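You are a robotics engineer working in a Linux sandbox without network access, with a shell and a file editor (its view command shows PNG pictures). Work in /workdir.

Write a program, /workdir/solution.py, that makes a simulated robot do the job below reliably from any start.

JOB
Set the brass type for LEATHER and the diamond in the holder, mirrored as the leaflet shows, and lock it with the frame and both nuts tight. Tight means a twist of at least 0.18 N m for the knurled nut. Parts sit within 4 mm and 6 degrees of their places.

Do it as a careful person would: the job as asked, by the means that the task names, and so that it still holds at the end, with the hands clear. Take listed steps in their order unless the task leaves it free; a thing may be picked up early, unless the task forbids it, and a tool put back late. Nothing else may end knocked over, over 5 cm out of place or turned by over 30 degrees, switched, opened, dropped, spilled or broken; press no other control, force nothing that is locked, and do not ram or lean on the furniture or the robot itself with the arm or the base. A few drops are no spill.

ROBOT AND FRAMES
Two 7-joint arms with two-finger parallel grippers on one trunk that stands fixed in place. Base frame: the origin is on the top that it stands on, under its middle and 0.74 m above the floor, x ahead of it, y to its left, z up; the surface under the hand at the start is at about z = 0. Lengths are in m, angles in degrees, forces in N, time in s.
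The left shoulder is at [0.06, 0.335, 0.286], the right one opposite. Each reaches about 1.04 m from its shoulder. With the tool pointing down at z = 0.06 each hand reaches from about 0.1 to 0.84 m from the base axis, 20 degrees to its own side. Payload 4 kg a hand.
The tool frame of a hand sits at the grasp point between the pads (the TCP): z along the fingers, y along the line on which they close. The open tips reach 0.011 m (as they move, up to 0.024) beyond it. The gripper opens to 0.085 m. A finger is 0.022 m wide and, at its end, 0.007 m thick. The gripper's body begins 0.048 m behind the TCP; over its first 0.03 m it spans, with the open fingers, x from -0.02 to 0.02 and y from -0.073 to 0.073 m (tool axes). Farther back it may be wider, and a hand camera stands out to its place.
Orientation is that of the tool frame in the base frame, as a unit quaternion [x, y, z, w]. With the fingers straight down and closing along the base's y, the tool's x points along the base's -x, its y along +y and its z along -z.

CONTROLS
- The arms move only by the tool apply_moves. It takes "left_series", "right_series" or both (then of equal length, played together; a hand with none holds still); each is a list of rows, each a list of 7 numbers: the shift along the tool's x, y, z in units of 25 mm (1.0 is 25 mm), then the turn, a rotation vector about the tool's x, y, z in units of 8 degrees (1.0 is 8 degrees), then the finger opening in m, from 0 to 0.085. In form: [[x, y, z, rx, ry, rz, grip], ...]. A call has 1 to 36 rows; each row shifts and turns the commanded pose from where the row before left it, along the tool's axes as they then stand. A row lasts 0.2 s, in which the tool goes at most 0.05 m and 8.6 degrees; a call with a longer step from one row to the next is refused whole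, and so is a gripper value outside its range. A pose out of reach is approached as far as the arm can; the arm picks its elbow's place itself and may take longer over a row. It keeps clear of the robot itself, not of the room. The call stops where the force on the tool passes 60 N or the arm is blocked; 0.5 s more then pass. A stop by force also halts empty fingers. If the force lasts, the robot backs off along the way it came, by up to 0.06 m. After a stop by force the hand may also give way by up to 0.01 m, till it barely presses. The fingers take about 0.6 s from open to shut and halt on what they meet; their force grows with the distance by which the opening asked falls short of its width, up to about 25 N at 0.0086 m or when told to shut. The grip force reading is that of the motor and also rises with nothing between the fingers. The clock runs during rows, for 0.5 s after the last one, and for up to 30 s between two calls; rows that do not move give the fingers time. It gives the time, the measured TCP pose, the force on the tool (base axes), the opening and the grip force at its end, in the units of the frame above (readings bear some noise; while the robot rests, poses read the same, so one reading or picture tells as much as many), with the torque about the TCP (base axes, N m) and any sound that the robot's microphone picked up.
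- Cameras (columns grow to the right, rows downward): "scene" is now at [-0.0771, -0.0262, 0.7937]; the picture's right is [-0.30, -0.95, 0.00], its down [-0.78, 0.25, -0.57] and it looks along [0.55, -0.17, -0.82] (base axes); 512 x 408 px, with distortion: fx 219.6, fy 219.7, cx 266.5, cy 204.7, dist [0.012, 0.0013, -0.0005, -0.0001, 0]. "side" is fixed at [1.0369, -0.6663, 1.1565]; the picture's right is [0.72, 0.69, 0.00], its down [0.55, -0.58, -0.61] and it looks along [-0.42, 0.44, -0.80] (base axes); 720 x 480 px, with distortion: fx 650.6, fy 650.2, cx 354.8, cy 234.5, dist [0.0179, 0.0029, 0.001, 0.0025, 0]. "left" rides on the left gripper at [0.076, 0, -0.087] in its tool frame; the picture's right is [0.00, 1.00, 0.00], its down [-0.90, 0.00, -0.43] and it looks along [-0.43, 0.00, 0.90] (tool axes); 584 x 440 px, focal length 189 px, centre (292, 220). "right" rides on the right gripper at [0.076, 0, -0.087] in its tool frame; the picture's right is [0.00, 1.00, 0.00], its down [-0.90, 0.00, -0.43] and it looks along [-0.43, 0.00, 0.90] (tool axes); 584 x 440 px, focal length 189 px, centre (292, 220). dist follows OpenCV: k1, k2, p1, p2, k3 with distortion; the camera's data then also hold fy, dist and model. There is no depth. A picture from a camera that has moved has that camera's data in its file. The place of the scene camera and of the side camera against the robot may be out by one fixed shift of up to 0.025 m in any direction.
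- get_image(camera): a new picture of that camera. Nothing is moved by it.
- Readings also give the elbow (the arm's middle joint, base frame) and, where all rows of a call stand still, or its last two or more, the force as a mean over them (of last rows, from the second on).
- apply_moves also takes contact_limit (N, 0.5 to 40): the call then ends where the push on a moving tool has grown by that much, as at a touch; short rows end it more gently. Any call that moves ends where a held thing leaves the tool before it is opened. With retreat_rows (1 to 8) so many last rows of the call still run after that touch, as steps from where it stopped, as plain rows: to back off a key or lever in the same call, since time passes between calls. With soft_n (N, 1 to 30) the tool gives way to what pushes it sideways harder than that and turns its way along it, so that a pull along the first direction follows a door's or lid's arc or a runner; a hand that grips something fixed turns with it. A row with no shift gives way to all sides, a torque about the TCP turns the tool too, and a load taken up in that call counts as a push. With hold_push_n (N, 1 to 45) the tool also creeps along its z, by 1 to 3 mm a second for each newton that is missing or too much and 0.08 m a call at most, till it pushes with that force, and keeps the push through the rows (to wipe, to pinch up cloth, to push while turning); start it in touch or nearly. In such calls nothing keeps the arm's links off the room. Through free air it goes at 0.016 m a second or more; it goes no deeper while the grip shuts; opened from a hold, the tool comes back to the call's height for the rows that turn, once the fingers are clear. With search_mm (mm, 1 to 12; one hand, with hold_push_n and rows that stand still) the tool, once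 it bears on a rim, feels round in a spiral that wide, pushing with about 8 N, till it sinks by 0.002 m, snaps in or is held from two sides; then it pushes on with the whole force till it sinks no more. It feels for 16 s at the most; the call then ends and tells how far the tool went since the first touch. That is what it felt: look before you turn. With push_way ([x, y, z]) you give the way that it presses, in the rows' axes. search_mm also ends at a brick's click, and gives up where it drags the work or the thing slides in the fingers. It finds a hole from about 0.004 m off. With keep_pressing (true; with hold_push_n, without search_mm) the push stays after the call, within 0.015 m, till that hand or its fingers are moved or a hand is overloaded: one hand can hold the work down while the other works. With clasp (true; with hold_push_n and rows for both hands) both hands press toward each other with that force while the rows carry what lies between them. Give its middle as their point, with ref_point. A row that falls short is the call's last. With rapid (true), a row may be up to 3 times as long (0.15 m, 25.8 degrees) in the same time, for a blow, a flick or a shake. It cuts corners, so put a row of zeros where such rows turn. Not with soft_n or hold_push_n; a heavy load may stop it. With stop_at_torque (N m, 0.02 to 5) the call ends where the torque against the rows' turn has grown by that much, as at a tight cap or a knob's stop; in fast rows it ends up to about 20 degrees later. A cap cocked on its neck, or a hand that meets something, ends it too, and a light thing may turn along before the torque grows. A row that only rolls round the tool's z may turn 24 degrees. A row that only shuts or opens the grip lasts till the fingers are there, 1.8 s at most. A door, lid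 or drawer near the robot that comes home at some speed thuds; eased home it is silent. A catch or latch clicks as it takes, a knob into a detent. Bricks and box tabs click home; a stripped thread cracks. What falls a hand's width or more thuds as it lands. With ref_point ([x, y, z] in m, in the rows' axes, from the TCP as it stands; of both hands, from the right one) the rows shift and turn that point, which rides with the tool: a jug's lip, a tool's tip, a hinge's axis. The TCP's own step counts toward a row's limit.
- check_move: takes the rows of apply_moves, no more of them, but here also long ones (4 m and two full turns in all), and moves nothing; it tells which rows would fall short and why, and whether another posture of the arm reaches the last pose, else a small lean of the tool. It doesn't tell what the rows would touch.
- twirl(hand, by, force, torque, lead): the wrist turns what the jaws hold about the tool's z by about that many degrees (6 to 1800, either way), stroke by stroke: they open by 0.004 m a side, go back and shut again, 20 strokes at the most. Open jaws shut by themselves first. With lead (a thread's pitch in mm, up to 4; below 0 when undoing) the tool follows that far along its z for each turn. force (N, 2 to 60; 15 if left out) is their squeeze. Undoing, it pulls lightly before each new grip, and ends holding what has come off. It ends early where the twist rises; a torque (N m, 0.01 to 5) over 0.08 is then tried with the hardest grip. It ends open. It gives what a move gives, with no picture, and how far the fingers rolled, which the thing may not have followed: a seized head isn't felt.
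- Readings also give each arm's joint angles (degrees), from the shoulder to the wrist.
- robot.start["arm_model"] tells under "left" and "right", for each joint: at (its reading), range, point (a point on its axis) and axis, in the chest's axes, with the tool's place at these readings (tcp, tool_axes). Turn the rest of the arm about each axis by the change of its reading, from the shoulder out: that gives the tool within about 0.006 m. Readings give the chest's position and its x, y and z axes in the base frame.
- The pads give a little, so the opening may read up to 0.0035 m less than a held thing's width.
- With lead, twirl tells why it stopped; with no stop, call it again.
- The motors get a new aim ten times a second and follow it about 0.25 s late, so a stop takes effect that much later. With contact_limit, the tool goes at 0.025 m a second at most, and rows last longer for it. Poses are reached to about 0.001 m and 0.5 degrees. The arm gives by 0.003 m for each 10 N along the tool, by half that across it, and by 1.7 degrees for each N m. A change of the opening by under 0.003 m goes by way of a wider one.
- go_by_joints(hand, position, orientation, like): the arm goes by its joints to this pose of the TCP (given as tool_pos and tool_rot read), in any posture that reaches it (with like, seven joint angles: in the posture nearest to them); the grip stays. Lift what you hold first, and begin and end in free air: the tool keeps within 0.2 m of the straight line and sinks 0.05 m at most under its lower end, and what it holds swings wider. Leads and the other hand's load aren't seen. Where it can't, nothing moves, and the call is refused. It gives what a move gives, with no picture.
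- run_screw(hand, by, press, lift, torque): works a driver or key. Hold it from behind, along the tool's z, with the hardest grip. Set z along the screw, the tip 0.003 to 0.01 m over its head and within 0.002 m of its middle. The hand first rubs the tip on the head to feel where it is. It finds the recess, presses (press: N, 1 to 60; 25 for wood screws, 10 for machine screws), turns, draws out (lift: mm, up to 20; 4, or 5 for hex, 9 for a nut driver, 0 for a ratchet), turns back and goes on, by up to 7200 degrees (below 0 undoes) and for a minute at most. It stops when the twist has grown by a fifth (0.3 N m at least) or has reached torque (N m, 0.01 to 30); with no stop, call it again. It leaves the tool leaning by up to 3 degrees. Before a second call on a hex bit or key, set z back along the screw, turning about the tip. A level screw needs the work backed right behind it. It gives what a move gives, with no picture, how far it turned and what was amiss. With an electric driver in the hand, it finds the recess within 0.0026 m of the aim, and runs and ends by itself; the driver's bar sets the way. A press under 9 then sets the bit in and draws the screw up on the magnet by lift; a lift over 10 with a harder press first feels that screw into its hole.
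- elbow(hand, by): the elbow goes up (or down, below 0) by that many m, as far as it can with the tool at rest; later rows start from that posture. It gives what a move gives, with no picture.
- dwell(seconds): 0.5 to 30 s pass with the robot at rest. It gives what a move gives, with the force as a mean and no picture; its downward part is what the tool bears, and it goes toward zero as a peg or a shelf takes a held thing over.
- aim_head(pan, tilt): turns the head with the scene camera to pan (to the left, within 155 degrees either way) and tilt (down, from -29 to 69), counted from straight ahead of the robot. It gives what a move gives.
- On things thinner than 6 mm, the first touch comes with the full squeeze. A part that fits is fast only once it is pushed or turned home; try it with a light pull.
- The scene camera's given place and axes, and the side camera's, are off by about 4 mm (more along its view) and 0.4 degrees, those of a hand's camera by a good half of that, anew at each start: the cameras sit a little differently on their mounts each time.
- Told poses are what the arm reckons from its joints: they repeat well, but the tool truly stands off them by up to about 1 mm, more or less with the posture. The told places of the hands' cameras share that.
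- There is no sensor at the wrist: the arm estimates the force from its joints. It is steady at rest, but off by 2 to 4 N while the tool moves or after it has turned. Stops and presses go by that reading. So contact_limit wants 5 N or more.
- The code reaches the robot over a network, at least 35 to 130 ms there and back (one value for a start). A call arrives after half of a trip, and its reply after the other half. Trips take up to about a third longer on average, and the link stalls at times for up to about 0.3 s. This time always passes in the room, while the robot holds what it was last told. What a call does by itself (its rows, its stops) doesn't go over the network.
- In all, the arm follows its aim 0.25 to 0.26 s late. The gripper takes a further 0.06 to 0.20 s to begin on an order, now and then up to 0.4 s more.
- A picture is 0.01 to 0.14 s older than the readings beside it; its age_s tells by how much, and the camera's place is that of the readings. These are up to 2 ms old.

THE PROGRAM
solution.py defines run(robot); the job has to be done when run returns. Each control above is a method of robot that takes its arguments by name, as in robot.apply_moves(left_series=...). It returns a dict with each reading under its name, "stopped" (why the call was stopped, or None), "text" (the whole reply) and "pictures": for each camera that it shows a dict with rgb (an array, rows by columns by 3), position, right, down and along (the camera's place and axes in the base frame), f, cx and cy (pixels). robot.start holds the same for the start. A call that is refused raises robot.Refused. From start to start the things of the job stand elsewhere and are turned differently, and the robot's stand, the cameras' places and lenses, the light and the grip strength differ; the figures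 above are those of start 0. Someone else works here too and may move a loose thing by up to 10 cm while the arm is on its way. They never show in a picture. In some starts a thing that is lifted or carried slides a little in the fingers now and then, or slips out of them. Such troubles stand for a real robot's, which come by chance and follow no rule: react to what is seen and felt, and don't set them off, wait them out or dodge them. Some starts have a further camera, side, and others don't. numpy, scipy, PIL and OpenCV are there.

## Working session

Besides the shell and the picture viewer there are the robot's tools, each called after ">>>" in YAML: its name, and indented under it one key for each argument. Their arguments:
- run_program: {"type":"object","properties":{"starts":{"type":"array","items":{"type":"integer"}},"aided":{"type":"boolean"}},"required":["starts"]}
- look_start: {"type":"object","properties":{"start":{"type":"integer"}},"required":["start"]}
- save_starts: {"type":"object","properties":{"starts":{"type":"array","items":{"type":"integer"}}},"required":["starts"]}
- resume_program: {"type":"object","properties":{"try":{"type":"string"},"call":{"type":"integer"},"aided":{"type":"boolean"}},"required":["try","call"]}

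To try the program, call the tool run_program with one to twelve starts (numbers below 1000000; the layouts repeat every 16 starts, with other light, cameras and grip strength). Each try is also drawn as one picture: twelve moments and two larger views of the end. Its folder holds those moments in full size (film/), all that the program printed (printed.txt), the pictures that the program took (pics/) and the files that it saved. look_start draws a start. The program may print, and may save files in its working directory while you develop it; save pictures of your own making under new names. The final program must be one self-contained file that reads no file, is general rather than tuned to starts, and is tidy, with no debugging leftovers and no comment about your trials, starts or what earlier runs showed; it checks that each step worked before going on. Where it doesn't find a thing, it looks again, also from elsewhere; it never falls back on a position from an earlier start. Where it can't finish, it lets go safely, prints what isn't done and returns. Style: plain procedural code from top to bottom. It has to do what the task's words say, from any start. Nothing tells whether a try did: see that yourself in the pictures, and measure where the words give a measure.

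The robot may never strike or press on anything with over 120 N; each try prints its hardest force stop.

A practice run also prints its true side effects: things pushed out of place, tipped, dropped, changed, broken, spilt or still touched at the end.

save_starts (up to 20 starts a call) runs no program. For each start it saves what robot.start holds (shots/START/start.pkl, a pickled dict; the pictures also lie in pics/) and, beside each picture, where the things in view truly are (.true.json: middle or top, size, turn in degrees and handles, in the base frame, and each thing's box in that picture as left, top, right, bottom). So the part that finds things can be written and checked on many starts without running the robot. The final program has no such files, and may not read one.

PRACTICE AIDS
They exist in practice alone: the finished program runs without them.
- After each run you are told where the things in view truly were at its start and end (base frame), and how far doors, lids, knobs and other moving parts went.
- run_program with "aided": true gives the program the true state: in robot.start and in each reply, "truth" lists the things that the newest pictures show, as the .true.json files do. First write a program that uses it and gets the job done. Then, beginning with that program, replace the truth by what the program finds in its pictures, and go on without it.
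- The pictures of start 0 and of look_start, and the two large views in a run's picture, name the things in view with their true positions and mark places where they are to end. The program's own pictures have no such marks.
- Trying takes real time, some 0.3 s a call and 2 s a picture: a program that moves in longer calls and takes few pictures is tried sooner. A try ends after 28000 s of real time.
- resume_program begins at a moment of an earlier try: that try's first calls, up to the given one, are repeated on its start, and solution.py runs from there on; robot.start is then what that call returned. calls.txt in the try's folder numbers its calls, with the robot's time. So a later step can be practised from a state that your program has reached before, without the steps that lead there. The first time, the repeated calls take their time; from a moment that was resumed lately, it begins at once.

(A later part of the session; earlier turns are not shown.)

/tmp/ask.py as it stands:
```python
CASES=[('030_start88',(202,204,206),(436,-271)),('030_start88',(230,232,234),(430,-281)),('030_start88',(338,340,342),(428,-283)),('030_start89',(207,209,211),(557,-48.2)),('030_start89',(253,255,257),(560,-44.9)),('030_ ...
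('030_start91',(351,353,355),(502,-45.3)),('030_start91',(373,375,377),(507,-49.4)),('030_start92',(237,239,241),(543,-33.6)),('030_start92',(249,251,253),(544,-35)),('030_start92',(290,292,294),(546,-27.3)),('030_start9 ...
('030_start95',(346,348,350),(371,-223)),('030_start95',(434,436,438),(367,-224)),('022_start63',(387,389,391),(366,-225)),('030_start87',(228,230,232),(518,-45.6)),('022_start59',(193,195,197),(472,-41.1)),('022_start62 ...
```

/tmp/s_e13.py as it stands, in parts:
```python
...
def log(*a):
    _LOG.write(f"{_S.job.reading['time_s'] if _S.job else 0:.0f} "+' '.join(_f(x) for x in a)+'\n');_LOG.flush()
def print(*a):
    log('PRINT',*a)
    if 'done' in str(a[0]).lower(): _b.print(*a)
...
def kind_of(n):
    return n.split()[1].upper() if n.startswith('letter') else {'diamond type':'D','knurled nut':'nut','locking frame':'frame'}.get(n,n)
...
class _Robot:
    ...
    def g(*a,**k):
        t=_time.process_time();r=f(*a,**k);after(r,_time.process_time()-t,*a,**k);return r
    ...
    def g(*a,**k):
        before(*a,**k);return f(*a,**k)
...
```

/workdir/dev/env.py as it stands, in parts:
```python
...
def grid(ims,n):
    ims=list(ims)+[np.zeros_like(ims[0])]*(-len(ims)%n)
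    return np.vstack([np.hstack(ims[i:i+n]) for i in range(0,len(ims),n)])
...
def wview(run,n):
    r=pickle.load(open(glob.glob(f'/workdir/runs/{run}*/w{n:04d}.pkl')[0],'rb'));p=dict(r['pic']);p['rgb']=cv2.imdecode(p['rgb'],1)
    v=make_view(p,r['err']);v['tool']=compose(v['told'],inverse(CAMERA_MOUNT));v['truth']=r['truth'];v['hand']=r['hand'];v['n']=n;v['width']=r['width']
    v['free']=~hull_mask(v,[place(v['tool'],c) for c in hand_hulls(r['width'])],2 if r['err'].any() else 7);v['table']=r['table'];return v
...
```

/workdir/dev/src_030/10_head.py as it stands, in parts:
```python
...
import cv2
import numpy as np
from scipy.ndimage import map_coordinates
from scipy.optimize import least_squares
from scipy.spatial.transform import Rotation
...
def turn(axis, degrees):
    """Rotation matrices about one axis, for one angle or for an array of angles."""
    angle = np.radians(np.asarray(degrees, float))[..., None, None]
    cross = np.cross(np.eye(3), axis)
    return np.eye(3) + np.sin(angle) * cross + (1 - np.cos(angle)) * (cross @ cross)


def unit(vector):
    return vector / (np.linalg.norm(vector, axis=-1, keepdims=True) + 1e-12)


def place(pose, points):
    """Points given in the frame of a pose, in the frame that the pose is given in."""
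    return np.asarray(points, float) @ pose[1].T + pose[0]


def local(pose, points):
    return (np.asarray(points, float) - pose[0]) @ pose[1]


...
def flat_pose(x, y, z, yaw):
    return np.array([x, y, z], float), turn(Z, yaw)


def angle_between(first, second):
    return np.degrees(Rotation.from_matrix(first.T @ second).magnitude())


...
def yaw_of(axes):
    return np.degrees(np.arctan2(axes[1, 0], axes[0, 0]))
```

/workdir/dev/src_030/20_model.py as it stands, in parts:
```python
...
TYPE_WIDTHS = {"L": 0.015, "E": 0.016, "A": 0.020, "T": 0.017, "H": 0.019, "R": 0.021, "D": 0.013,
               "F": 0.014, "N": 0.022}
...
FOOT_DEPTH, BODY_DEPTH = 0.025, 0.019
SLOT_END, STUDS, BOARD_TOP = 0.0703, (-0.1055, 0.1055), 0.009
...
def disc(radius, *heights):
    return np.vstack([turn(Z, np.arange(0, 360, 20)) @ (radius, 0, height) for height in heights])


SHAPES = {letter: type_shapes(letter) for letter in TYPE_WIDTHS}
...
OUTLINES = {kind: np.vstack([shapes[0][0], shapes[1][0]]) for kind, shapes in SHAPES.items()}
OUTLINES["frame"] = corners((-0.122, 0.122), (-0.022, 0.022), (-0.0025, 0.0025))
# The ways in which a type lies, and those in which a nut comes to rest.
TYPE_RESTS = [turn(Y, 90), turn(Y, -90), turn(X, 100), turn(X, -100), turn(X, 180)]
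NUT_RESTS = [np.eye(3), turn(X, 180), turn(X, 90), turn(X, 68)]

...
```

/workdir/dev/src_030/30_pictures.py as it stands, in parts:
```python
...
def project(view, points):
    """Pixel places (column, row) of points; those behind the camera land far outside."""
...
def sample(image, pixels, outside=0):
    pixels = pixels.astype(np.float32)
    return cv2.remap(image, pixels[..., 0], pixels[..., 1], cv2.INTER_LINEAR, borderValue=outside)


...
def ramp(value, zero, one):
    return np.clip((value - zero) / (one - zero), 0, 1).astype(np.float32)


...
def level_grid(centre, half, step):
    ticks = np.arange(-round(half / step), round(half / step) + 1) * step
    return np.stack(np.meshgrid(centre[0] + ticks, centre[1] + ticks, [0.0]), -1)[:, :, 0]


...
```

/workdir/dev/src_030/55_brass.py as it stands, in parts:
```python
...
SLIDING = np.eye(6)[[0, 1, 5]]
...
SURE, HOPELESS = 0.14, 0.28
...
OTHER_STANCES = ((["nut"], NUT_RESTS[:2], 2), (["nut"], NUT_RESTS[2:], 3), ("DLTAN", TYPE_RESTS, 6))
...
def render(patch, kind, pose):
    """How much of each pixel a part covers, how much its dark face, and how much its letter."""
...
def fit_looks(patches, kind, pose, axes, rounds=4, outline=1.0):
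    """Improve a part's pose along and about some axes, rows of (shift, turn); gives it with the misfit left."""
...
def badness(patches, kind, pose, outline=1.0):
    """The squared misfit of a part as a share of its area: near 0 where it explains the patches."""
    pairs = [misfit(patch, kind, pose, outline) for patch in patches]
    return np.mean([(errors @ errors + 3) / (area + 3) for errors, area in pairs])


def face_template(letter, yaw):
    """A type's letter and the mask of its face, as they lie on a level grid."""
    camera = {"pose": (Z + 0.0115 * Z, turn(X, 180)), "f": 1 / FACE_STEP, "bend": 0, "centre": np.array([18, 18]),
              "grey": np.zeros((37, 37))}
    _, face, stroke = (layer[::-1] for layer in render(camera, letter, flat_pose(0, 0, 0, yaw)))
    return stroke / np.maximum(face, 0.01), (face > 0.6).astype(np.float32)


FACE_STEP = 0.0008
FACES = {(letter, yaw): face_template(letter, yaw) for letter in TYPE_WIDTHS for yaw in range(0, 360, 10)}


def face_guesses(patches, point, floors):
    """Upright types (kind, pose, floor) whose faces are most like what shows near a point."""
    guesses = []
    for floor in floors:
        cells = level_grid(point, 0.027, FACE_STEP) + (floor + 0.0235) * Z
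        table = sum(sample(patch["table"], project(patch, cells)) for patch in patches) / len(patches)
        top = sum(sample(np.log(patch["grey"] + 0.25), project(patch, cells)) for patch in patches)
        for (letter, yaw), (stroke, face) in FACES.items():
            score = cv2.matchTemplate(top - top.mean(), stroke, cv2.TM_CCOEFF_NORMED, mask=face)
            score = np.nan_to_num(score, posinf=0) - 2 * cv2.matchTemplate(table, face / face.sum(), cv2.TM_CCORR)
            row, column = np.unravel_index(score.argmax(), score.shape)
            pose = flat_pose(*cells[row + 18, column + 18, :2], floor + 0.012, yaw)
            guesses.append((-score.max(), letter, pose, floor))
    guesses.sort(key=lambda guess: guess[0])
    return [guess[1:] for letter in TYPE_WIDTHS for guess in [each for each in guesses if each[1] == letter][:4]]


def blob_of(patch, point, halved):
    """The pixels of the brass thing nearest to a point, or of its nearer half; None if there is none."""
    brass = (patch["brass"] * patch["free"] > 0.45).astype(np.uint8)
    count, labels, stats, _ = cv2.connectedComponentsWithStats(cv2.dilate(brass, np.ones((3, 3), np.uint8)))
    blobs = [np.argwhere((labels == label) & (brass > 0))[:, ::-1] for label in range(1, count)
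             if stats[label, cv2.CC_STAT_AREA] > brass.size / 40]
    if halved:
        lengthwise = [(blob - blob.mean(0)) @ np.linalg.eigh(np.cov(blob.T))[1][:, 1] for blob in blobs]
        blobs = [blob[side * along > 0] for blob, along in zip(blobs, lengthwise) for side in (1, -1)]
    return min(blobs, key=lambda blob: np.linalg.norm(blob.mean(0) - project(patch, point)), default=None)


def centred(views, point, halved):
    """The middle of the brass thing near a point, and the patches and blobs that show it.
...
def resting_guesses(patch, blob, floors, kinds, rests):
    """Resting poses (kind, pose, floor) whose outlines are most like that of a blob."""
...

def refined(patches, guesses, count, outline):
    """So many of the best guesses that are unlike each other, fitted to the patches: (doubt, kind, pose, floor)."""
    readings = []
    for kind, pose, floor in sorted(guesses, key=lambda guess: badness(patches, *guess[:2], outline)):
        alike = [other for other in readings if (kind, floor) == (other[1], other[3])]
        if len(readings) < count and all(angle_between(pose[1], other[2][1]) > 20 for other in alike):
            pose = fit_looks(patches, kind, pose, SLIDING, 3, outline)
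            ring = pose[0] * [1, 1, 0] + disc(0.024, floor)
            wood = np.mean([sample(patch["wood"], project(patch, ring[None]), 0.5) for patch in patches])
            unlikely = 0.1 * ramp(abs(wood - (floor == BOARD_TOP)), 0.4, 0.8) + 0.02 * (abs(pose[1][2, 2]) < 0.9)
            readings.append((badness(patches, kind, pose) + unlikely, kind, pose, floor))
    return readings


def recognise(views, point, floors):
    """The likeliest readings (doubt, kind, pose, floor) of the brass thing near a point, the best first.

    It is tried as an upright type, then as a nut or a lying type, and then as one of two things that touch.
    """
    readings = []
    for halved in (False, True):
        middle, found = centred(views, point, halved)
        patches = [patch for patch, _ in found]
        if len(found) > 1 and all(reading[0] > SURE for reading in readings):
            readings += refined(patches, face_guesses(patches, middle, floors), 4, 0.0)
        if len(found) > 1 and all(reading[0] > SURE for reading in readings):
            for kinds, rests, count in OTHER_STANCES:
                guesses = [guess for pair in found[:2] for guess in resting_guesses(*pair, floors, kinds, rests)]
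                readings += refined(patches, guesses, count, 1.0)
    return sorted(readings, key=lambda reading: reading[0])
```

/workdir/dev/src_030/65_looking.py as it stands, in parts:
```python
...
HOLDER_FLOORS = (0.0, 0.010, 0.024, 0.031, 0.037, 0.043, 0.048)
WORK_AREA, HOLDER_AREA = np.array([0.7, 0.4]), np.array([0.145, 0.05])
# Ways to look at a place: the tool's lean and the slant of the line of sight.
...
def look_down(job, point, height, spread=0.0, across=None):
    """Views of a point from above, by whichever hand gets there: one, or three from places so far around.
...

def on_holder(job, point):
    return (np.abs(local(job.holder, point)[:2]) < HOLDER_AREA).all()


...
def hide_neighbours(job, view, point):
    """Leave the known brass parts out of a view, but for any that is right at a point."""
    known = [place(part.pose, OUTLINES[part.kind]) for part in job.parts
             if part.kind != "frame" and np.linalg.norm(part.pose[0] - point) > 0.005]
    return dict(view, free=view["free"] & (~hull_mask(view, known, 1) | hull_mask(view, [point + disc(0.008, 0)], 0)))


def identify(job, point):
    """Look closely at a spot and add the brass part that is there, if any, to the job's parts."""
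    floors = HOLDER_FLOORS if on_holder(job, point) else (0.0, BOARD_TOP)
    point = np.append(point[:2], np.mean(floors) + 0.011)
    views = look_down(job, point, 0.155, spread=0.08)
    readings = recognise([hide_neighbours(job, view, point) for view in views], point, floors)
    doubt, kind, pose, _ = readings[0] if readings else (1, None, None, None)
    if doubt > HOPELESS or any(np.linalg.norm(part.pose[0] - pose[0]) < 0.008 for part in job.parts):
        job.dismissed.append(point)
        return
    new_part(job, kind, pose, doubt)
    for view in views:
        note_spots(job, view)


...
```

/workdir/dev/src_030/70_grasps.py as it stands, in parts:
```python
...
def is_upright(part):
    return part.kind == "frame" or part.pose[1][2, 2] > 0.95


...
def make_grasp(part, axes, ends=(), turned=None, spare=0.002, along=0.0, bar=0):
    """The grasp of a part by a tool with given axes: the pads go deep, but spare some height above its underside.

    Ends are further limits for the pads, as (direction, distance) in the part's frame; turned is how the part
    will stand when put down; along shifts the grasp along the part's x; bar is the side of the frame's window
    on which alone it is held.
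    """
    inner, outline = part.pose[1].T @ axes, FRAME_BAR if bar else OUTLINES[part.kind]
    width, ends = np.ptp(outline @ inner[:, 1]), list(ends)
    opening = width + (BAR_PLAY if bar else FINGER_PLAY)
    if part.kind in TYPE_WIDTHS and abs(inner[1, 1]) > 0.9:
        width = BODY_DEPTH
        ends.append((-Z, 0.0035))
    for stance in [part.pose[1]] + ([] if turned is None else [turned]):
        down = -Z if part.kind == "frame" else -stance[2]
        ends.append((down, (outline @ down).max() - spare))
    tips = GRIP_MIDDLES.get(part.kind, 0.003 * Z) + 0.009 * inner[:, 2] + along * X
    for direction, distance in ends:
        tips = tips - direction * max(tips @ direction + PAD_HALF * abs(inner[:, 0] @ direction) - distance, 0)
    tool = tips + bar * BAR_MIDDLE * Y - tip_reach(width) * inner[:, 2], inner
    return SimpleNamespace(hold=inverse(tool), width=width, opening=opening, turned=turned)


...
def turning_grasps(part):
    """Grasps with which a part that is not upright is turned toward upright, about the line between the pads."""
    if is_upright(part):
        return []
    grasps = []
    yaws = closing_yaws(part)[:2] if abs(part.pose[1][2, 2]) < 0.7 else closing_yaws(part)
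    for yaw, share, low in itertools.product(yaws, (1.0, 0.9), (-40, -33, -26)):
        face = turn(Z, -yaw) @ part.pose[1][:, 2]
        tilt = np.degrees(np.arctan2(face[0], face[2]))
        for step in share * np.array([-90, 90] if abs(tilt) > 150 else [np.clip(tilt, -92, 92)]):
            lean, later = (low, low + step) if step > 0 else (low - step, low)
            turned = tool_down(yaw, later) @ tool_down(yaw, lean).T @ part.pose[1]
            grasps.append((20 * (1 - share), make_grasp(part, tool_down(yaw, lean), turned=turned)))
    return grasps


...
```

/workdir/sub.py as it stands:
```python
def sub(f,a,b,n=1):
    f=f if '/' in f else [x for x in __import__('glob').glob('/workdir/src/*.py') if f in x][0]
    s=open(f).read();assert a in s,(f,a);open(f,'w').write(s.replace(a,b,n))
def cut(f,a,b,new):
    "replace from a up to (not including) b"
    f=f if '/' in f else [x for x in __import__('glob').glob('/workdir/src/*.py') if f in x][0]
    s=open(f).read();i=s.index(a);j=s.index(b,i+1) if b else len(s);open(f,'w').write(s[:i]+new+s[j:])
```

View /tmp/m0.png

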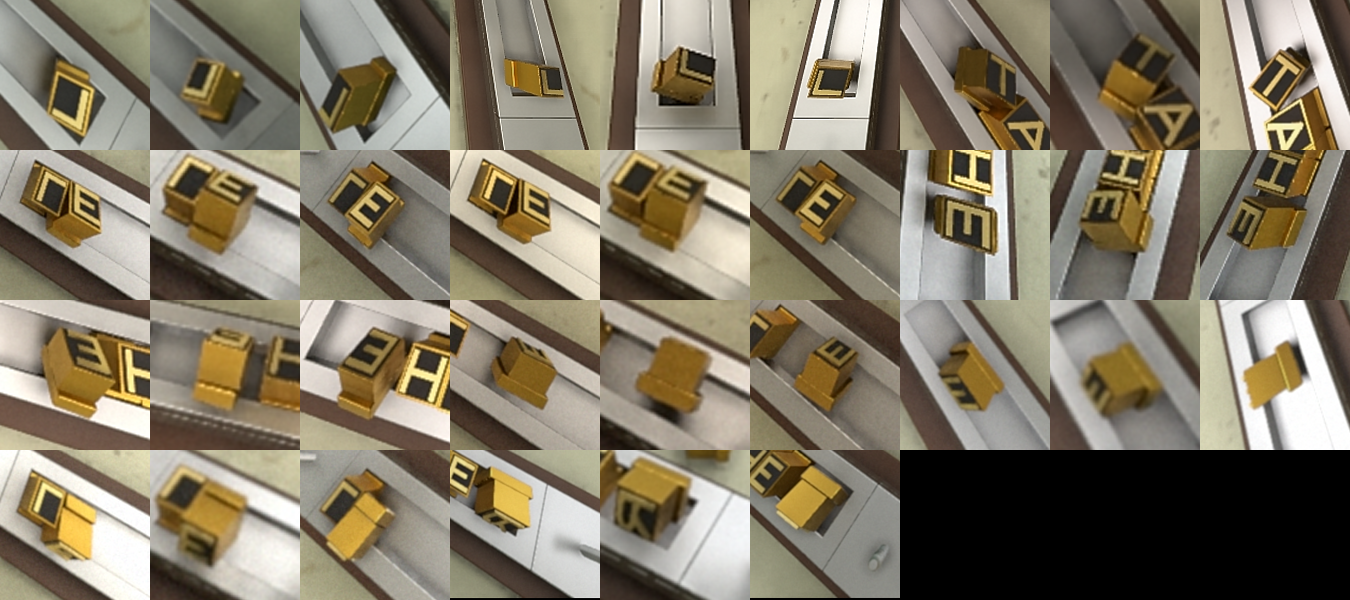

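```bash
cd /workdir; cat >> /tmp/ask.py <<'E'
def prep(c):
    run,ns,p=c;V=[wview(run,n) for n in ns];p=np.array([*p,38.6])/1000
    T=[t for t in V[-1]['truth'] if 'centre' in t and kind_of(t['name']) in SHAPES]
    t=min([t for t in T if t['tilt']>10],key=lambda t:np.linalg.norm(t['centre']-p))
    job=SimpleNamespace(parts=[SimpleNamespace(kind=kind_of(o['name']),pose=flat_pose(*o['centre'],o['yaw'])) for o in T if o is not t and o['tilt']<3])
    return [hide_neighbours(job,v,p) for v in V],p,t
E
./py <<'E'
exec(open('/tmp/ask.py').read())
from multiprocessing import Pool
def face_guesses(patches, point, floors, tilts=(np.eye(3),), rise=0.012):
    guesses = []
    for floor, tilt in itertools.product(floors, tilts):
        middle = np.append(point[:2], floor + rise)
        cells = place((middle, tilt), level_grid((0, 0), 0.027, FACE_STEP) + 0.0115 * Z)
        table = sum(sample(patch["table"], project(patch, cells)) for patch in patches) / len(patches)
        top = sum(sample(np.log(patch["grey"] + 0.25), project(patch, cells)) for patch in patches)
        for (letter, yaw), (stroke, face) in FACES.items():
            score = cv2.matchTemplate(top - top.mean(), stroke, cv2.TM_CCOEFF_NORMED, mask=face)
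            score = np.nan_to_num(score, posinf=0) - 2 * cv2.matchTemplate(table, face / face.sum(), cv2.TM_CCORR)
            row, column = np.unravel_index(score.argmax(), score.shape)
            pose = cells[row + 18, column + 18] - 0.0115 * tilt[:, 2], tilt @ turn(Z, yaw)
            guesses.append((-score.max(), letter, pose, floor))
    guesses.sort(key=lambda guess: guess[0])
    return [guess[1:] for letter in TYPE_WIDTHS for guess in [each for each in guesses if each[1] == letter][:4]]
ASKEW=[turn(way,24) for way in turn(Z,np.arange(0,360,45))@X]
def one(c):
    V,p,t=prep(c);t0=time.process_time()
    mid,found=centred(V,p,False);P=[a for a,_ in found]
    G=face_guesses(P,mid,HOLDER_FLOORS,ASKEW,0.016);t1=time.process_time()
    R=sorted(refined(P,G,4,0.0),key=lambda r:r[0]);t2=time.process_time()
    s=f"{c[0]} {kind_of(t['name'])} {t['yaw']} {t['tilt']} z{t['centre'][2]:.3f} | "
    for r in R[:2]:
        q=fit_looks(P,r[1],r[2],np.eye(6),4,1.0)
        s+=f"{r[1]} {r[0]:.3f} fl{r[3]} yaw{yaw_of(r[2][1]):.0f} off{((t['centre']-r[2][0])*1000).round(1)} 6dof {badness(P,r[1],q):.3f} tilt{np.degrees(np.arccos(q[1][2,2])):.0f} off{((t['centre']-q[0])*1000).round(1)} | "
    return s+f"{t1-t0:.1f} {t2-t1:.1f}"
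with Pool(2) as P: print('\n'.join(P.map(one,CASES)))
E
```

```text
030_start88 L -26.0 25 z0.040 | L 0.385 fl0.01 yaw-18 off[-4.1  1.2 12.8] 6dof 0.305 tilt19 off[-3.   1.3 10. ] | L 0.418 fl0.01 yaw-28 off[-3.2  7.1 11.2] 6dof 0.334 tilt20 off[-2.5  5.   9.8] | 36.7 0.2
030_start88 L -26.0 25 z0.040 | L 0.417 fl0.01 yaw-23 off[ 2.4  4.5 12.7] 6dof 0.349 tilt15 off[ 1.1  3.3 12.8] | L 0.432 fl0.01 yaw-27 off[-3.9  6.3 11.2] 6dof 0.320 tilt18 off[-2.9  4.   9.7] | 35.5 0.2
030_start88 L -26.0 25 z0.040 | L 0.420 fl0.01 yaw-22 off[ 0.9  0.3 13.5] 6dof 0.349 tilt13 off[-0.3  0.9 11.9] | L 0.426 fl0.01 yaw-29 off[ 2.5  4.2 12.7] 6dof 0.353 tilt14 off[ 1.1  3.1 12.6] | 33.7 0.2
030_start89 L -8.0 24 z0.040 | L 0.120 fl0.024 yaw-8 off[-0.9 -0.1  0.3] 6dof 0.096 tilt21 off[-0.7 -0.9  0.9] | L 0.322 fl0.01 yaw-11 off[ 7.  -0.4 14.7] 6dof 0.302 tilt16 off[ 6.8 -1.7 15.2] | 36.4 0.1
030_start89 L -8.0 24 z0.040 | L 0.144 fl0.024 yaw-7 off[-1.6 -0.2  0.3] 6dof 0.128 tilt22 off[-1.6 -0.6  0.4] | L 0.276 fl0.024 yaw172 off[ 2.9 -4.3  2.3] 6dof 0.198 tilt31 off[ 1.  -2.7  2. ] | 35.4 0.2
030_start89 L -8.0 24 z0.040 | L 0.152 fl0.024 yaw-6 off[-1.1 -0.2  0.3] 6dof 0.125 tilt21 off[-0.2 -0.7  0.1] | L 0.237 fl0.024 yaw175 off[ 3. -4.  2.] 6dof 0.176 tilt30 off[ 1.7 -2.5  1.5] | 34.5 0.2
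030_start91 T 29.0 19 z0.040 | T 0.108 fl0.024 yaw26 off[-0.1 -1.2  2.3] 6dof 0.052 tilt15 off[-0.5 -1.7  0.8] | T 0.205 fl0.024 yaw-148 off[1.  1.5 0.5] 6dof 0.070 tilt6 off[-1.3 -0.6  0.9] | 31.7 0.1
030_start91 T 29.0 19 z0.040 | T 0.105 fl0.024 yaw26 off[ 0.  -1.1  2. ] 6dof 0.057 tilt14 off[-0.5 -1.3  0.2] | T 0.201 fl0.024 yaw-148 off[0.7 2.  0. ] 6dof 0.077 tilt7 off[-1.3 -0.3  0.7] | 35.3 0.1
030_start92 E 0.0 27 z0.040 | E 0.236 fl0.024 yaw-7 off[0.2 1.  1.3] 6dof 0.134 tilt25 off[-2.   0.7 -1. ] | E 0.263 fl0.024 yaw-8 off[-4.2  2.6  0. ] 6dof 0.182 tilt26 off[-3.3  1.5 -0.6] | 34.2 0.1
030_start92 E 0.0 27 z0.040 | E 0.093 fl0.024 yaw-3 off[-0.8  0.8  1. ] 6dof 0.078 tilt24 off[-1.   0.8 -0.2] | E 0.216 fl0.024 yaw-4 off[-4.   2.4 -0.5] 6dof 0.211 tilt24 off[-3.8  2.4  0.1] | 31.3 0.2
030_start92 E 0.0 26 z0.040 | E 0.167 fl0.024 yaw-4 off[-3.3  1.5  0.7] 6dof 0.101 tilt27 off[-2.7  0.6 -1. ] | E 0.349 fl0.024 yaw4 off[3.7 1.4 0.7] 6dof 0.104 tilt24 off[-0.8  0.3 -0.5] | 35.4 0.2
030_start94 E 2.0 24 z0.040 | E 0.228 fl0.024 yaw-2 off[-4.7  2.  -0.5] 6dof 0.178 tilt25 off[-4.4  1.5 -1.1] | E 0.334 fl0.024 yaw-2 off[2.3 2.  0.2] 6dof 0.146 tilt21 off[-2.   1.2 -0.7] | 34.2 0.2
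030_start94 E 1.0 23 z0.040 | E 0.130 fl0.024 yaw2 off[0.8 0.5 1. ] 6dof 0.070 tilt22 off[-0.7  1.3 -0.1] | E 0.499 fl0.01 yaw7 off[ 8.7 -2.  11.7] 6dof 0.381 tilt19 off[ 6.  -3.2 13.2] | 36.2 0.2
030_start95 E -45.0 23 z0.040 | E 0.119 fl0.024 yaw-45 off[-2.  -1.9  1.6] 6dof 0.109 tilt21 off[-1.7 -2.4  0.3] | E 0.227 fl0.024 yaw-38 off[-0.7 -4.7  1.3] 6dof 0.115 tilt21 off[-1.4 -2.4 -0.1] | 36.0 0.1
030_start95 E -45.0 23 z0.040 | E 0.147 fl0.024 yaw-45 off[-0.2 -2.1  1.2] 6dof 0.104 tilt19 off[-1.7 -2.   0.7] | E 0.217 fl0.024 yaw-43 off[-5.   0.2 -0.3] 6dof 0.197 tilt24 off[-4.5  0.1  0.3] | 36.3 0.2
022_start63 E -48.0 40 z0.041 | E 0.353 fl0.01 yaw-45 off[ 2.6 -3.1 17. ] 6dof 0.330 tilt26 off[ 0.4 -2.6 18.4] | E 0.429 fl0.01 yaw-51 off[ 5.6 -5.2 16.2] 6dof 0.382 tilt21 off[ 4.1 -4.6 16.1] | 36.2 0.2
030_start87 E 94.0 61 z0.037 | E 0.366 fl0.043 yaw-171 off[ -9.1   3.8 -18.4] 6dof 0.278 tilt22 off[ -8.5   2.6 -16.3] | F 0.367 fl0.031 yaw92 off[-10.7  -2.6  -6.5] 6dof 0.294 tilt28 off[-8.7 -2.9 -4.9] | 36.4 0.2
022_start59 E -88.0 66 z0.036 | F 0.411 fl0.0 yaw171 off[ 9.3 -1.5 23.7] 6dof 0.412 tilt20 off[ 9.7 -0.5 25. ] | E 0.452 fl0.0 yaw-3 off[-5.4 -5.7 22.5] 6dof 0.377 tilt18 off[-5.7 -7.3 18.7] | 36.3 0.2
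022_start62 E -1.0 71 z0.039 | E 0.163 fl0.037 yaw178 off[ -2.5   5.7 -11.5] 6dof 0.129 tilt23 off[ -4.    5.  -11.8] | R 0.340 fl0.043 yaw103 off[ -2.   10.7 -17. ] 6dof 0.320 tilt26 off[ -3.4  10.  -16. ] | 36.3 0.2
021_start45 R -88.0 69 z0.038 | E 0.361 fl0.048 yaw97 off[  4.9   4.7 -26.5] 6dof 0.267 tilt17 off[  3.4   5.5 -26.7] | F 0.437 fl0.037 yaw-42 off[ 11.6   4.8 -10.4] 6dof 0.412 tilt27 off[10.5  4.6 -9.4] | 37.7 0.2
```

```bash
cd /workdir; cat >> /tmp/ask.py <<'E'
from numpy.lib.stride_tricks import sliding_window_view
KEYS=list(FACES);MASKS=np.array([FACES[k][1].ravel() for k in KEYS]);AREAS=MASKS.sum(1)
ST=np.array([FACES[k][0].ravel() for k in KEYS]);ST=unit((ST-((ST*MASKS).sum(1)/AREAS)[:,None])*MASKS).astype(np.float32)
def face_guesses2(patches, point, floors, tilts=(np.eye(3),), rise=0.012, n=2):
    guesses = []
    for floor, tilt in itertools.product(floors, tilts):
        middle = np.append(point[:2], floor + rise)
        cells = place((middle, tilt), level_grid((0, 0), 0.027, FACE_STEP) + 0.0115 * Z)
        table = sum(sample(patch["table"], project(patch, cells)) for patch in patches) / len(patches)
        top = sum(sample(np.log(patch["grey"] + 0.25), project(patch, cells)) for patch in patches).astype(np.float32)
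        W,T=(sliding_window_view(a,(37,37)).reshape(-1,37*37) for a in (top-top.mean(),table))
        spread=(W*W)@MASKS.T-(W@MASKS.T)**2/AREAS
        score=W@ST.T/np.sqrt(np.maximum(spread,1e-3))-2*T@MASKS.T/AREAS
        C=cells[18:-18,18:-18].reshape(-1,3)
        for i in np.argsort(-score.max(0))[:n]:
            letter,yaw=KEYS[i]
            guesses.append((-score[:,i].max(),letter,(C[score[:,i].argmax()]-0.0115*tilt[:,2],tilt@turn(Z,yaw)),floor))
    guesses.sort(key=lambda guess: guess[0])
    return [g[1:] for g in guesses]
ASKEW=[turn(way,24) for way in turn(Z,np.arange(0,360,45))@X]
def show(P,R,t,n=2):
    s=''
    for r in R[:n]:
        q=fit_looks(P,r[1],r[2],np.eye(6),4,1.0)
        s+=f"{r[1]} {r[0]:.3f} fl{r[3]} y{yaw_of(r[2][1]):.0f} t{np.degrees(np.arccos(r[2][1][2,2])):.0f} {((t['centre']-r[2][0])*1000).round().astype(int)} 6d {badness(P,r[1],q):.3f} t{np.degrees(np.arccos(q[1][2,2])):.0f} | "
    return s
E
./py <<'E'
exec(open('/tmp/ask.py').read())
from multiprocessing import Pool
LEAN=[turn(ax,a) for ax in (X,Y) for a in (24,-24,42,-42,65,-65)]
def one(c):
    V,p,t=prep(c);t0=time.process_time()
    mid,found=centred(V,p,False);P=[a for a,_ in found]
    G=face_guesses2(P,mid,HOLDER_FLOORS,ASKEW,0.016);t1=time.process_time()
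    R=sorted(refined(P,G,4,0.0),key=lambda r:r[0]);t2=time.process_time()
    R1=sorted(refined(P,G,4,1.0),key=lambda r:r[0])
    G=[g for pair in found[:2] for g in resting_guesses(*pair,HOLDER_FLOORS,'LEATHRD',LEAN)];t3=time.process_time()
    R2=sorted(refined(P,G,6,1.0),key=lambda r:r[0]);t4=time.process_time()
    s=f"{c[0][4:]} {kind_of(t['name'])} {t['yaw']} {t['tilt']} | "+show(P,R,t,1)+show(P,R1,t,1)+show(P,R2,t,1)
    return s+f"{t1-t0:.1f} {t4-t2:.1f}"
with Pool(2) as P: print('\n'.join(P.map(one,CASES)))
E
```

```text
start88 L -26.0 25 | L 0.088 fl0.024 y-25 t24 [1 1 0] 6d 0.085 t24 | L 0.088 fl0.024 y-26 t24 [1 1 0] 6d 0.085 t24 | L 0.196 fl0.024 y-16 t24 [0 1 2] 6d 0.088 t24 | 1.3 1.0
start88 L -26.0 25 | L 0.091 fl0.024 y-26 t24 [1 1 0] 6d 0.087 t24 | L 0.091 fl0.024 y-24 t24 [1 1 0] 6d 0.088 t24 | L 0.200 fl0.024 y-17 t24 [0 1 2] 6d 0.088 t23 | 1.3 1.0
start88 L -26.0 25 | L 0.094 fl0.024 y-26 t24 [1 1 0] 6d 0.088 t23 | L 0.090 fl0.024 y-23 t24 [1 1 0] 6d 0.087 t24 | L 0.181 fl0.024 y-9 t24 [1 1 2] 6d 0.090 t24 | 1.2 0.9
start89 L -8.0 24 | L 0.120 fl0.024 y-8 t24 [-1  0  0] 6d 0.096 t21 | L 0.109 fl0.024 y-10 t24 [-1  0  0] 6d 0.094 t21 | D 0.251 fl0.01 y129 t65 [ 4  3 14] 6d 0.228 t74 | 1.4 0.8
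start89 L -8.0 24 | L 0.144 fl0.024 y-7 t24 [-2  0  0] 6d 0.128 t22 | L 0.129 fl0.024 y-12 t24 [-1  0  0] 6d 0.127 t23 | D 0.219 fl0.031 y-21 t24 [ 1  2 -5] 6d 0.203 t26 | 1.4 0.7
start89 L -8.0 24 | L 0.152 fl0.024 y-6 t24 [-1  0  0] 6d 0.125 t21 | L 0.144 fl0.024 y-8 t24 [-1  0  0] 6d 0.125 t21 | D 0.275 fl0.024 y176 t24 [1 0 0] 6d 0.269 t19 | 1.3 0.9
start91 T 29.0 19 | T 0.165 fl0.024 y27 t24 [-3 -2  1] 6d 0.054 t15 | T 0.110 fl0.024 y30 t24 [-1 -1  2] 6d 0.054 t14 | D 0.199 fl0.0 y121 t65 [ 5  0 24] 6d 0.159 t59 | 1.3 0.7
start91 T 29.0 19 | T 0.153 fl0.024 y24 t24 [-3 -1  1] 6d 0.056 t15 | T 0.111 fl0.024 y31 t24 [-1 -1  2] 6d 0.057 t15 | D 0.198 fl0.0 y120 t65 [ 6 -1 24] 6d 0.162 t58 | 1.3 0.6
start92 E 0.0 27 | L 0.354 fl0.0 y169 t24 [13 -6 26] 6d 0.335 t18 | E 0.232 fl0.024 y-9 t24 [0 1 1] 6d 0.129 t26 | D 0.294 fl0.0 y-12 t24 [13  2 24] 6d 0.254 t25 | 1.3 0.8
start92 E 0.0 27 | E 0.216 fl0.024 y-4 t24 [-4  2  0] 6d 0.211 t24 | E 0.101 fl0.024 y-4 t24 [0 1 1] 6d 0.079 t24 | D 0.248 fl0.024 y167 t24 [ 2 -3  2] 6d 0.234 t33 | 1.3 1.0
start92 E 0.0 26 | E 0.167 fl0.024 y-4 t24 [-3  1  1] 6d 0.101 t27 | E 0.152 fl0.024 y1 t24 [-3  1  1] 6d 0.095 t26 | E 0.125 fl0.024 y-3 t24 [-1  0  0] 6d 0.090 t25 | 1.3 0.8
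start94 E 2.0 24 | E 0.228 fl0.024 y-2 t24 [-5  2  0] 6d 0.178 t25 | E 0.205 fl0.024 y-2 t24 [-4  2  0] 6d 0.165 t25 | D 0.314 fl0.0 y-18 t24 [12  2 24] 6d 0.280 t23 | 1.3 0.7
start94 E 1.0 23 | E 0.130 fl0.024 y2 t24 [1 1 1] 6d 0.070 t22 | E 0.110 fl0.024 y-4 t24 [0 1 1] 6d 0.071 t22 | L 0.135 fl0.024 y-1 t24 [0 1 0] 6d 0.124 t22 | 1.2 0.9
start95 E -45.0 23 | E 0.119 fl0.024 y-45 t24 [-2 -2  2] 6d 0.109 t21 | E 0.121 fl0.024 y-41 t24 [-2 -2  2] 6d 0.112 t20 | L 0.199 fl0.024 y-36 t24 [ 2 -3  2] 6d 0.206 t18 | 1.2 0.6
start95 E -45.0 23 | E 0.147 fl0.024 y-45 t24 [ 0 -2  1] 6d 0.104 t19 | E 0.132 fl0.024 y-42 t24 [-1 -2  1] 6d 0.106 t19 | D 0.261 fl0.024 y148 t24 [ 3 -2  2] 6d 0.248 t27 | 1.3 0.9
start63 E -48.0 40 | E 0.353 fl0.01 y-45 t24 [ 3 -3 17] 6d 0.330 t26 | E 0.215 fl0.024 y-41 t24 [-2 -2  4] 6d 0.176 t27 | D 0.261 fl0.031 y139 t24 [ 5 -1 -4] 6d 0.241 t23 | 1.2 0.9
start87 E 94.0 61 | L 0.375 fl0.01 y-152 t24 [11 -3 15] 6d 0.315 t28 | L 0.227 fl0.024 y-160 t24 [ 0 -3 -2] 6d 0.219 t26 | R 0.209 fl0.01 y90 t65 [ 5 -1 11] 6d 0.123 t69 | 1.2 0.8
start59 E -88.0 66 | L 0.463 fl0.0 y-139 t24 [ 9 -2 23] 6d 0.431 t23 | F 0.291 fl0.031 y-110 t24 [-6 -2 -8] 6d 0.263 t28 | H 0.242 fl0.01 y-2 t65 [ 0  3 10] 6d 0.194 t67 | 1.2 0.8
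start62 E -1.0 71 | F 0.624 fl0.043 y-45 t24 [ 10  12 -21] 6d 0.582 t17 | L 0.196 fl0.037 y-178 t24 [ -3   4 -12] 6d 0.170 t20 | E 0.240 fl0.031 y167 t24 [-3  2 -6] 6d 0.174 t17 | 1.2 0.8
start45 R -88.0 69 | L 0.314 fl0.024 y-162 t24 [-9  2  0] 6d 0.252 t23 | L 0.221 fl0.024 y-134 t24 [-7  0  0] 6d 0.211 t25 | L 0.101 fl0.031 y-85 t65 [-2  0 -5] 6d 0.060 t66 | 1.2 0.8
```

```bash
cd /workdir; python3 - <<'E'
from sub import *
sub('10_head',"import numpy as np\n","import numpy as np\nfrom numpy.lib.stride_tricks import sliding_window_view\n")
sub('20_model','''# The ways in which a type lies, and those in which a nut comes to rest.
TYPE_RESTS = [turn(Y, 90), turn(Y, -90), turn(X, 100), turn(X, -100), turn(X, 180)]
''','''# The ways in which a type lies, is propped on an edge or only stands askew on one, and those in which a nut rests.
TYPE_RESTS = [turn(Y, 90), turn(Y, -90), turn(X, 100), turn(X, -100), turn(X, 180)]
TYPE_PROPS = [turn(axis, tilt) for axis in (X, Y) for tilt in (42, -42, 66, -66, 112, -112)]
TYPE_TILTS = [turn(axis, 24) for axis in turn(Z, np.arange(0, 360, 45)) @ X]
''')
cut('55_brass','FACE_STEP = 0.0008','def blob_of','''FACE_STEP = 0.0008
FACES = list(itertools.product(TYPE_WIDTHS, range(0, 360, 10)))
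FACE_LETTERS, FACE_MASKS = np.moveaxis([face_template(*face) for face in FACES], 0, -1)


def face_guesses(patches, point, floors, tilts):
    """Standing types (kind, pose, floor) whose faces are most like what shows near a point."""
    guesses = []
    for floor, tilt in itertools.product(floors, tilts):
        middle = np.append(point[:2], floor - (OUTLINES["E"] @ tilt[2]).min())
        cells = place((middle, tilt), level_grid((0, 0), 0.027, FACE_STEP) + 0.0115 * Z)
        table = sum(sample(patch["table"], project(patch, cells)) for patch in patches) / len(patches)
        top = sum(sample(np.log(patch["grey"] + 0.25), project(patch, cells)) for patch in patches).astype(np.float32)
        table, top = (sliding_window_view(layer, (37, 37)).reshape(-1, 37 * 37) for layer in (table, top - top.mean()))
        areas = FACE_MASKS.sum(0)
        spread = np.sqrt(np.maximum(top ** 2 @ FACE_MASKS - (top @ FACE_MASKS) ** 2 / areas, 1e-3))
        scores = top @ FACE_LETTERS / spread - 2 * table @ FACE_MASKS / areas
        middles = cells[18:-18, 18:-18].reshape(-1, 3) - 0.0115 * tilt[:, 2]
        guesses += [(-score.max(), letter, (middles[score.argmax()], tilt @ turn(Z, yaw)), floor)
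                    for (letter, yaw), score in zip(FACES, scores.T)]
    guesses.sort(key=lambda guess: guess[0])
    return [guess[1:] for letter in TYPE_WIDTHS
            for guess in [each for each in guesses if each[1] == letter][:4 * len(tilts)]]


''')
sub('55_brass','''    """A type's letter and the mask of its face, as they lie on a level grid."""''','''    """A type's letter, less its mean and of unit length, and the mask of its face, as they lie on a level grid."""''')
sub('55_brass','''    _, face, stroke = (layer[::-1] for layer in render(camera, letter, flat_pose(0, 0, 0, yaw)))
    return stroke / np.maximum(face, 0.01), (face > 0.6).astype(np.float32)
''','''    _, face, stroke = (layer[::-1].ravel() for layer in render(camera, letter, flat_pose(0, 0, 0, yaw)))
    share, mask = stroke / np.maximum(face, 0.01), face > 0.6
    return unit((share - share[mask].mean()) * mask), mask.astype(np.float32)
''')
cut('55_brass','def refined','def recognise','''def refined(patches, guesses, count, outline, propped=False):
    """So many of the best guesses that are unlike each other, fitted to the patches: (doubt, kind, pose, floor).

    A part that is propped on something may also sit higher or lower, and be rolled about its own z.
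    """
    readings = []
    for kind, pose, floor in sorted(guesses, key=lambda guess: badness(patches, *guess[:2], outline)):
        alike = [other for other in readings if (kind, floor) == (other[1], other[3])]
        if len(readings) < count and all(angle_between(pose[1], other[2][1]) > 20 for other in alike):
            axes = np.vstack([SLIDING, np.r_[Z, 0, 0, 0], np.r_[0, 0, 0, pose[1][:, 2]]]) if propped else SLIDING
            pose = fit_looks(patches, kind, pose, axes, len(axes), outline)
            ring = pose[0] * [1, 1, 0] + disc(0.024, floor)
            wood = np.mean([sample(patch["wood"], project(patch, ring[None]), 0.5) for patch in patches])
            unlikely = 0.1 * ramp(abs(wood - (floor == BOARD_TOP)), 0.4, 0.8) + 0.02 * (abs(pose[1][2, 2]) < 0.9)
            readings.append((badness(patches, kind, pose) + unlikely + 0.03 * propped, kind, pose, floor))
    return readings


''')
cut('55_brass','def recognise',None,'''def recognise(views, point, floors):
    """The likeliest readings (doubt, kind, pose, floor) of the brass thing near a point, the best first.

    It is tried as an upright type, as a nut or a lying type, as a propped type, and as one of two things that touch.
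    """
    def unsure():
        return len(found) > 1 and all(reading[0] > SURE for reading in readings)

    def outlined(kinds, rests):
        return [guess for pair in found[:2] for guess in resting_guesses(*pair, floors, kinds, rests)]

    readings = []
    for halved in (False, True):
        middle, found = centred(views, point, halved)
        patches = [patch for patch, _ in found]
        if unsure():
            readings += refined(patches, face_guesses(patches, middle, floors, [np.eye(3)]), 4, 0.0)
        if unsure():
            for kinds, rests, count in OTHER_STANCES:
                readings += refined(patches, outlined(kinds, rests), count, 1.0)
        if unsure():
            readings += refined(patches, face_guesses(patches, middle, floors, TYPE_TILTS), 4, 1.0, propped=True)
            readings += refined(patches, outlined("DLTAN", TYPE_PROPS), 6, 1.0, propped=True)
    return sorted(readings, key=lambda reading: reading[0])
''')
E
cat > /tmp/t1.py <<'E'
exec(open('/tmp/ask.py').read().split('from numpy.lib')[0])
from multiprocessing import Pool
def one(c):
    V,p,t=prep(c);t0=time.process_time()
    R=recognise(V,p,HOLDER_FLOORS[2:])
    s=f"{c[0][4:]} {kind_of(t['name'])} {t['yaw']} {t['tilt']} | "
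    for r in R[:3]: s+=f"{r[1]} {r[0]:.3f} fl{r[3]} y{yaw_of(r[2][1]):.0f} t{np.degrees(np.arccos(r[2][1][2,2])):.0f} {((t['centre']-r[2][0])*1000).round().astype(int)} | "
    return s+f"{time.process_time()-t0:.1f}"
with Pool(2) as P: print('\n'.join(P.map(one,CASES)))
E
./py /tmp/t1.py
```

```text
start88 L -26.0 25 | L 0.115 fl0.024 y-25 t24 [1 1 0] | L 0.163 fl0.024 y-38 t24 [1 1 1] | F 0.215 fl0.024 y-27 t25 [-1 -1  0] | 4.1
start88 L -26.0 25 | L 0.116 fl0.024 y-25 t24 [1 1 0] | L 0.165 fl0.024 y-39 t24 [1 1 1] | F 0.229 fl0.024 y-27 t25 [-1 -1  0] | 3.8
start88 L -26.0 25 | L 0.117 fl0.024 y-24 t24 [1 1 0] | L 0.169 fl0.024 y-41 t24 [2 0 1] | F 0.227 fl0.024 y-29 t25 [-1 -1  0] | 3.8
start89 L -8.0 24 | L 0.135 fl0.024 y-10 t24 [-1 -1  1] | F 0.190 fl0.024 y-12 t24 [-1 -3  1] | L 0.205 fl0.024 y-179 t25 [ 1 -3  1] | 3.3
start89 L -8.0 24 | L 0.158 fl0.024 y-16 t24 [-2  0  0] | L 0.158 fl0.024 y-16 t25 [-2  0  0] | L 0.215 fl0.024 y177 t24 [ 1 -3  0] | 5.9
start89 L -8.0 24 | L 0.161 fl0.024 y-4 t25 [0 0 0] | L 0.211 fl0.024 y-6 t25 [ 0 -1  2] | L 0.221 fl0.024 y-177 t24 [ 2 -3  1] | 6.9
start91 T 29.0 19 | T 0.109 fl0.024 y28 t25 [-1 -1  1] | T 0.180 fl0.024 y37 t25 [ 1 -1  1] | T 0.191 fl0.024 y-151 t25 [-3  1  0] | 3.1
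start91 T 29.0 19 | T 0.111 fl0.024 y28 t25 [-1 -1  0] | T 0.190 fl0.024 y34 t27 [ 1 -1  1] | T 0.222 fl0.024 y-139 t24 [0 0 2] | 2.9
start92 E 0.0 27 | E 0.163 fl0.031 y-1 t25 [-2  1 -1] | E 0.179 fl0.031 y-3 t26 [-2  1 -1] | E 0.191 fl0.024 y-8 t26 [-3  1 -1] | 6.6
start92 E 0.0 27 | E 0.109 fl0.024 y-1 t24 [-1  1  0] | E 0.110 fl0.024 y-1 t25 [-1  1  0] | E 0.159 fl0.024 y7 t26 [-2  1 -1] | 4.2
start92 E 0.0 26 | E 0.125 fl0.024 y-1 t25 [-2  1 -1] | E 0.146 fl0.024 y-1 t27 [-1  0 -1] | T 0.228 fl0.024 y-171 t24 [-5  0 -1] | 3.5
start94 E 2.0 24 | E 0.170 fl0.024 y4 t25 [-3  1 -1] | E 0.175 fl0.031 y-0 t25 [-2  1 -1] | E 0.185 fl0.024 y-3 t25 [-4  1 -1] | 6.5
start94 E 1.0 23 | E 0.105 fl0.024 y-1 t24 [-1  1  0] | E 0.110 fl0.024 y-2 t25 [-1  1  0] | E 0.138 fl0.024 y-1 t25 [-3  2 -1] | 3.7
start95 E -45.0 23 | E 0.143 fl0.024 y-43 t24 [-2 -2  1] | E 0.146 fl0.024 y-43 t24 [-2 -2  0] | E 0.152 fl0.024 y-39 t24 [-1 -2  1] | 5.6
start95 E -45.0 23 | E 0.159 fl0.024 y-43 t24 [-1 -2  1] | E 0.161 fl0.024 y-42 t24 [-1 -2  1] | L 0.199 fl0.024 y-43 t24 [-1 -1  2] | 7.1
start63 E -48.0 40 | E 0.214 fl0.024 y-48 t24 [-3 -2  1] | E 0.216 fl0.024 y-49 t24 [-3 -2  1] | D 0.219 fl0.024 y-51 t100 [3 2 6] | 7.3
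start87 E 94.0 61 | D 0.173 fl0.024 y-64 t66 [0 1 1] | D 0.173 fl0.024 y116 t66 [0 1 1] | L 0.173 fl0.024 y123 t67 [-1  1  0] | 6.6
start59 E -88.0 66 | L 0.199 fl0.024 y-89 t66 [ 0 -1  2] | D 0.205 fl0.024 y89 t66 [ 0 -1  2] | D 0.205 fl0.024 y-91 t66 [ 0 -1  2] | 6.7
start62 E -1.0 71 | D 0.108 fl0.024 y-5 t68 [-2 -1 -2] | D 0.109 fl0.024 y175 t67 [-2 -1 -2] | D 0.109 fl0.024 y-5 t67 [-2 -1 -2] | 3.4
start45 R -88.0 69 | L 0.121 fl0.031 y96 t90 [-1  1 -1] | L 0.124 fl0.031 y-82 t90 [-1  1 -1] | T 0.125 fl0.031 y-78 t90 [-1  1 -2] | 1.0
```

```bash
cd /workdir; python3 - <<'E'
from sub import *
sub('70_grasps','''    if part.kind in TYPE_WIDTHS and abs(inner[1, 1]) > 0.9:
        width = BODY_DEPTH
        ends.append((-Z, 0.0035))''','''    if part.kind in TYPE_WIDTHS and abs(inner[1, 1]) > 0.85:
        width = BODY_DEPTH
        ends.append((-Z, 0.0035 - width / 2 * abs(inner[2, 1])))''')
sub('70_grasps','''    """Grasps with which a part that is not upright is turned toward upright, about the line between the pads."""
    if is_upright(part):
        return []''','''    """Grasps with which a part that would not right itself is turned toward upright, about the line between the pads."""
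    if is_upright(part) or part.pose[1][2, 2] > 0.85:
        return []''')
sub('65_looking','''    views = look_down(job, point, 0.155, spread=0.08)
    readings = recognise([hide_neighbours(job, view, point) for view in views], point, floors)
''','''    views = [hide_neighbours(job, view, point) for view in look_down(job, point, 0.155, spread=0.08)]
    if on_holder(job, centred(views, point, False)[0], BLOCK_AREA):
        floors = HOLDER_FLOORS[2:]
    readings = recognise(views, point, floors)
''')
sub('65_looking','''def on_holder(job, point):
    return (np.abs(local(job.holder, point)[:2]) < HOLDER_AREA).all()''','''def on_holder(job, point, area=HOLDER_AREA):
    return (np.abs(local(job.holder, point)[:2]) < area).all()''')
sub('65_looking','WORK_AREA, HOLDER_AREA = np.array([0.7, 0.4]), np.array([0.145, 0.05])','WORK_AREA, HOLDER_AREA, BLOCK_AREA = np.array([(0.7, 0.4), (0.145, 0.05), (0.12, 0.018)])')
E
grep -n "nut" runs/030_start97/log.txt | sed -n '1,60p' | cut -c1-220; grep -n "holder" runs/030_start97/log.txt; ls -la /tmp/m1.png
```

```text
8:106 recognise (45 47 49) [791 -14.3 15.5] ((nut 0.019 0.009 -4 1) (nut 0.135 0.009 -1 0) (nut 0.139 0.009 84 0)) (nut off [0.1 -0.6 0.5] -151 0) cpu 1.79
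9:119 recognise (53 55 57) [950 -106 15.5] ((nut 0.051 0 5 1) (L 0.083 0 44 -1) (L 0.083 0 -136 -1)) (nut off [-0.7 -1.6 0.5] 107 0) cpu 1.58
118:786 recognise (484 486 488) [784 -13.6 15.5] ((nut 0.042 0.009 2 1) (nut 0.143 0.009 37 0) (nut 0.153 0.009 -146 0)) (nut off [0.2 -0.8 0.5] -151 0) cpu 2.13
119:796 recognise (490 492 494) [949 -107 15.5] ((nut 0.046 0 -4 1) (T 0.088 0 174 -1) (T 0.088 0 -6 -1)) (nut off [-1 -1.4 0.5] 107 0) cpu 1.8
120:811 recognise (498 500 502) [459 -71 38.6] ((nut 0.353 0 11 -1) (nut 0.364 0.043 19 0.4) (nut 0.413 0.048 -7 -1)) (E off [3.4 15.7 24.5] 0 0) cpu 5.35
128:894 recognise (546 548 550) [792 -14 15.5] ((nut 0.02 0.009 -1 1) (nut 0.135 0.009 -1 0) (nut 0.14 0.009 61 0)) (nut off [0.3 -0.5 0.5] -151 0) cpu 1.85
129:907 recognise (554 556 558) [948 -107 15.5] ((nut 0.096 0 0 1) (nut 0.151 0 136 0) (L 0.153 0 35 -1)) (nut off [-0.2 -1.5 0.5] 107 0) cpu 1.75
154:1018 == plan nut [786 -19.5 20.5] skip 0 (right move lean 15 to [500 58.5 11.5]) cpu 5.31
155:1027 sighted 635 nut  [0.4 0.4 0 0 0 0] 0.0288 (nut off [-0.1 -0.8 0.5] -151 0)
156:1044 CHAOS drop nut end [498 55.9 86.2]
157:1044 PRINT The nut slipped out of the fingers.
158:1044 LOOK AGAIN nut [570 37.1 69.8]
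159:1059 recognise (655 657 659) [501 59.2 15.5] ((nut 0.038 0 -2 1) (nut 0.119 0 -166 0) (nut 0.128 0 -148 0)) (nut off [0.4 -0.5 0.5] -105 0) cpu 2.1
162:1059 == plan nut [501 58.5 11.5] skip 0 (right seat lean 0 to [395 -41.4 48]) cpu 0.81
163:1065 sighted 662 nut  [0.2 -0.1 0 0 0 0] 0.05 (nut off [0.3 -0.4 0.5] -105 0)
173:1302 tighten (nut off [0.1 0.4 0.8] -133 0)
174:1304 == plan nut [949 -106 11.5] skip 0 (right move lean 50 to [500 -152 11.5]) cpu 4.25
175:1313 sighted 689 nut  [0.8 -0.2 0 0 0 0] 0.0485 (nut off [-1 -1.4 0.5] 107 0)
176:1320 LOOK AGAIN nut [950 -107 11.5]
177:1338 recognise (703 705 707) [1035 -120 15.5] ((nut 0.052 0 5 1) (L 0.081 0 1 -1) (L 0.081 0 -179 -1)) (nut off [-1 -0.6 0.5] 105 0) cpu 1.92
181:1338 == plan nut [1041 -122 11.5] skip 0 None cpu 1.73
185:1383 == plan nut [1041 -122 11.5] skip 0 None cpu 1.8
190:1442 recognise (764 766 768) [1041 -122 15.5] ((nut 0.059 0 -1 1) (L 0.076 0 36 -1) (L 0.076 0 -144 -1)) (nut off [-0.5 -1 0.5] 105 0) cpu 1.79
191:1442 == plan nut [1040 -122 11.5] skip 0 None cpu 1.68
196:1511 recognise (801 803 805) [1041 -122 15.5] ((nut 0.058 0 0 1) (L 0.078 0 -156 -1) (L 0.078 0 24 -1)) (nut off [-0.3 -1.1 0.5] 105 0) cpu 1.77
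197:1511 == plan nut [1040 -122 11.5] skip 0 None cpu 1.65
203:1590 recognise (844 846 848) [1041 -122 15.5] ((nut 0.057 0 -9 1) (L 0.074 0 -147 -1) (L 0.074 0 33 -1)) (nut off [-0.7 -1.1 0.5] 105 0) cpu 1.8
204:1598 PRINT Not done: setting the nut
3:59 holder [500 -41.5 0] -0.0261 (right left)
-rw-r--r-- 1 agent agent 1087857 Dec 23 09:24 /tmp/m1.png
```

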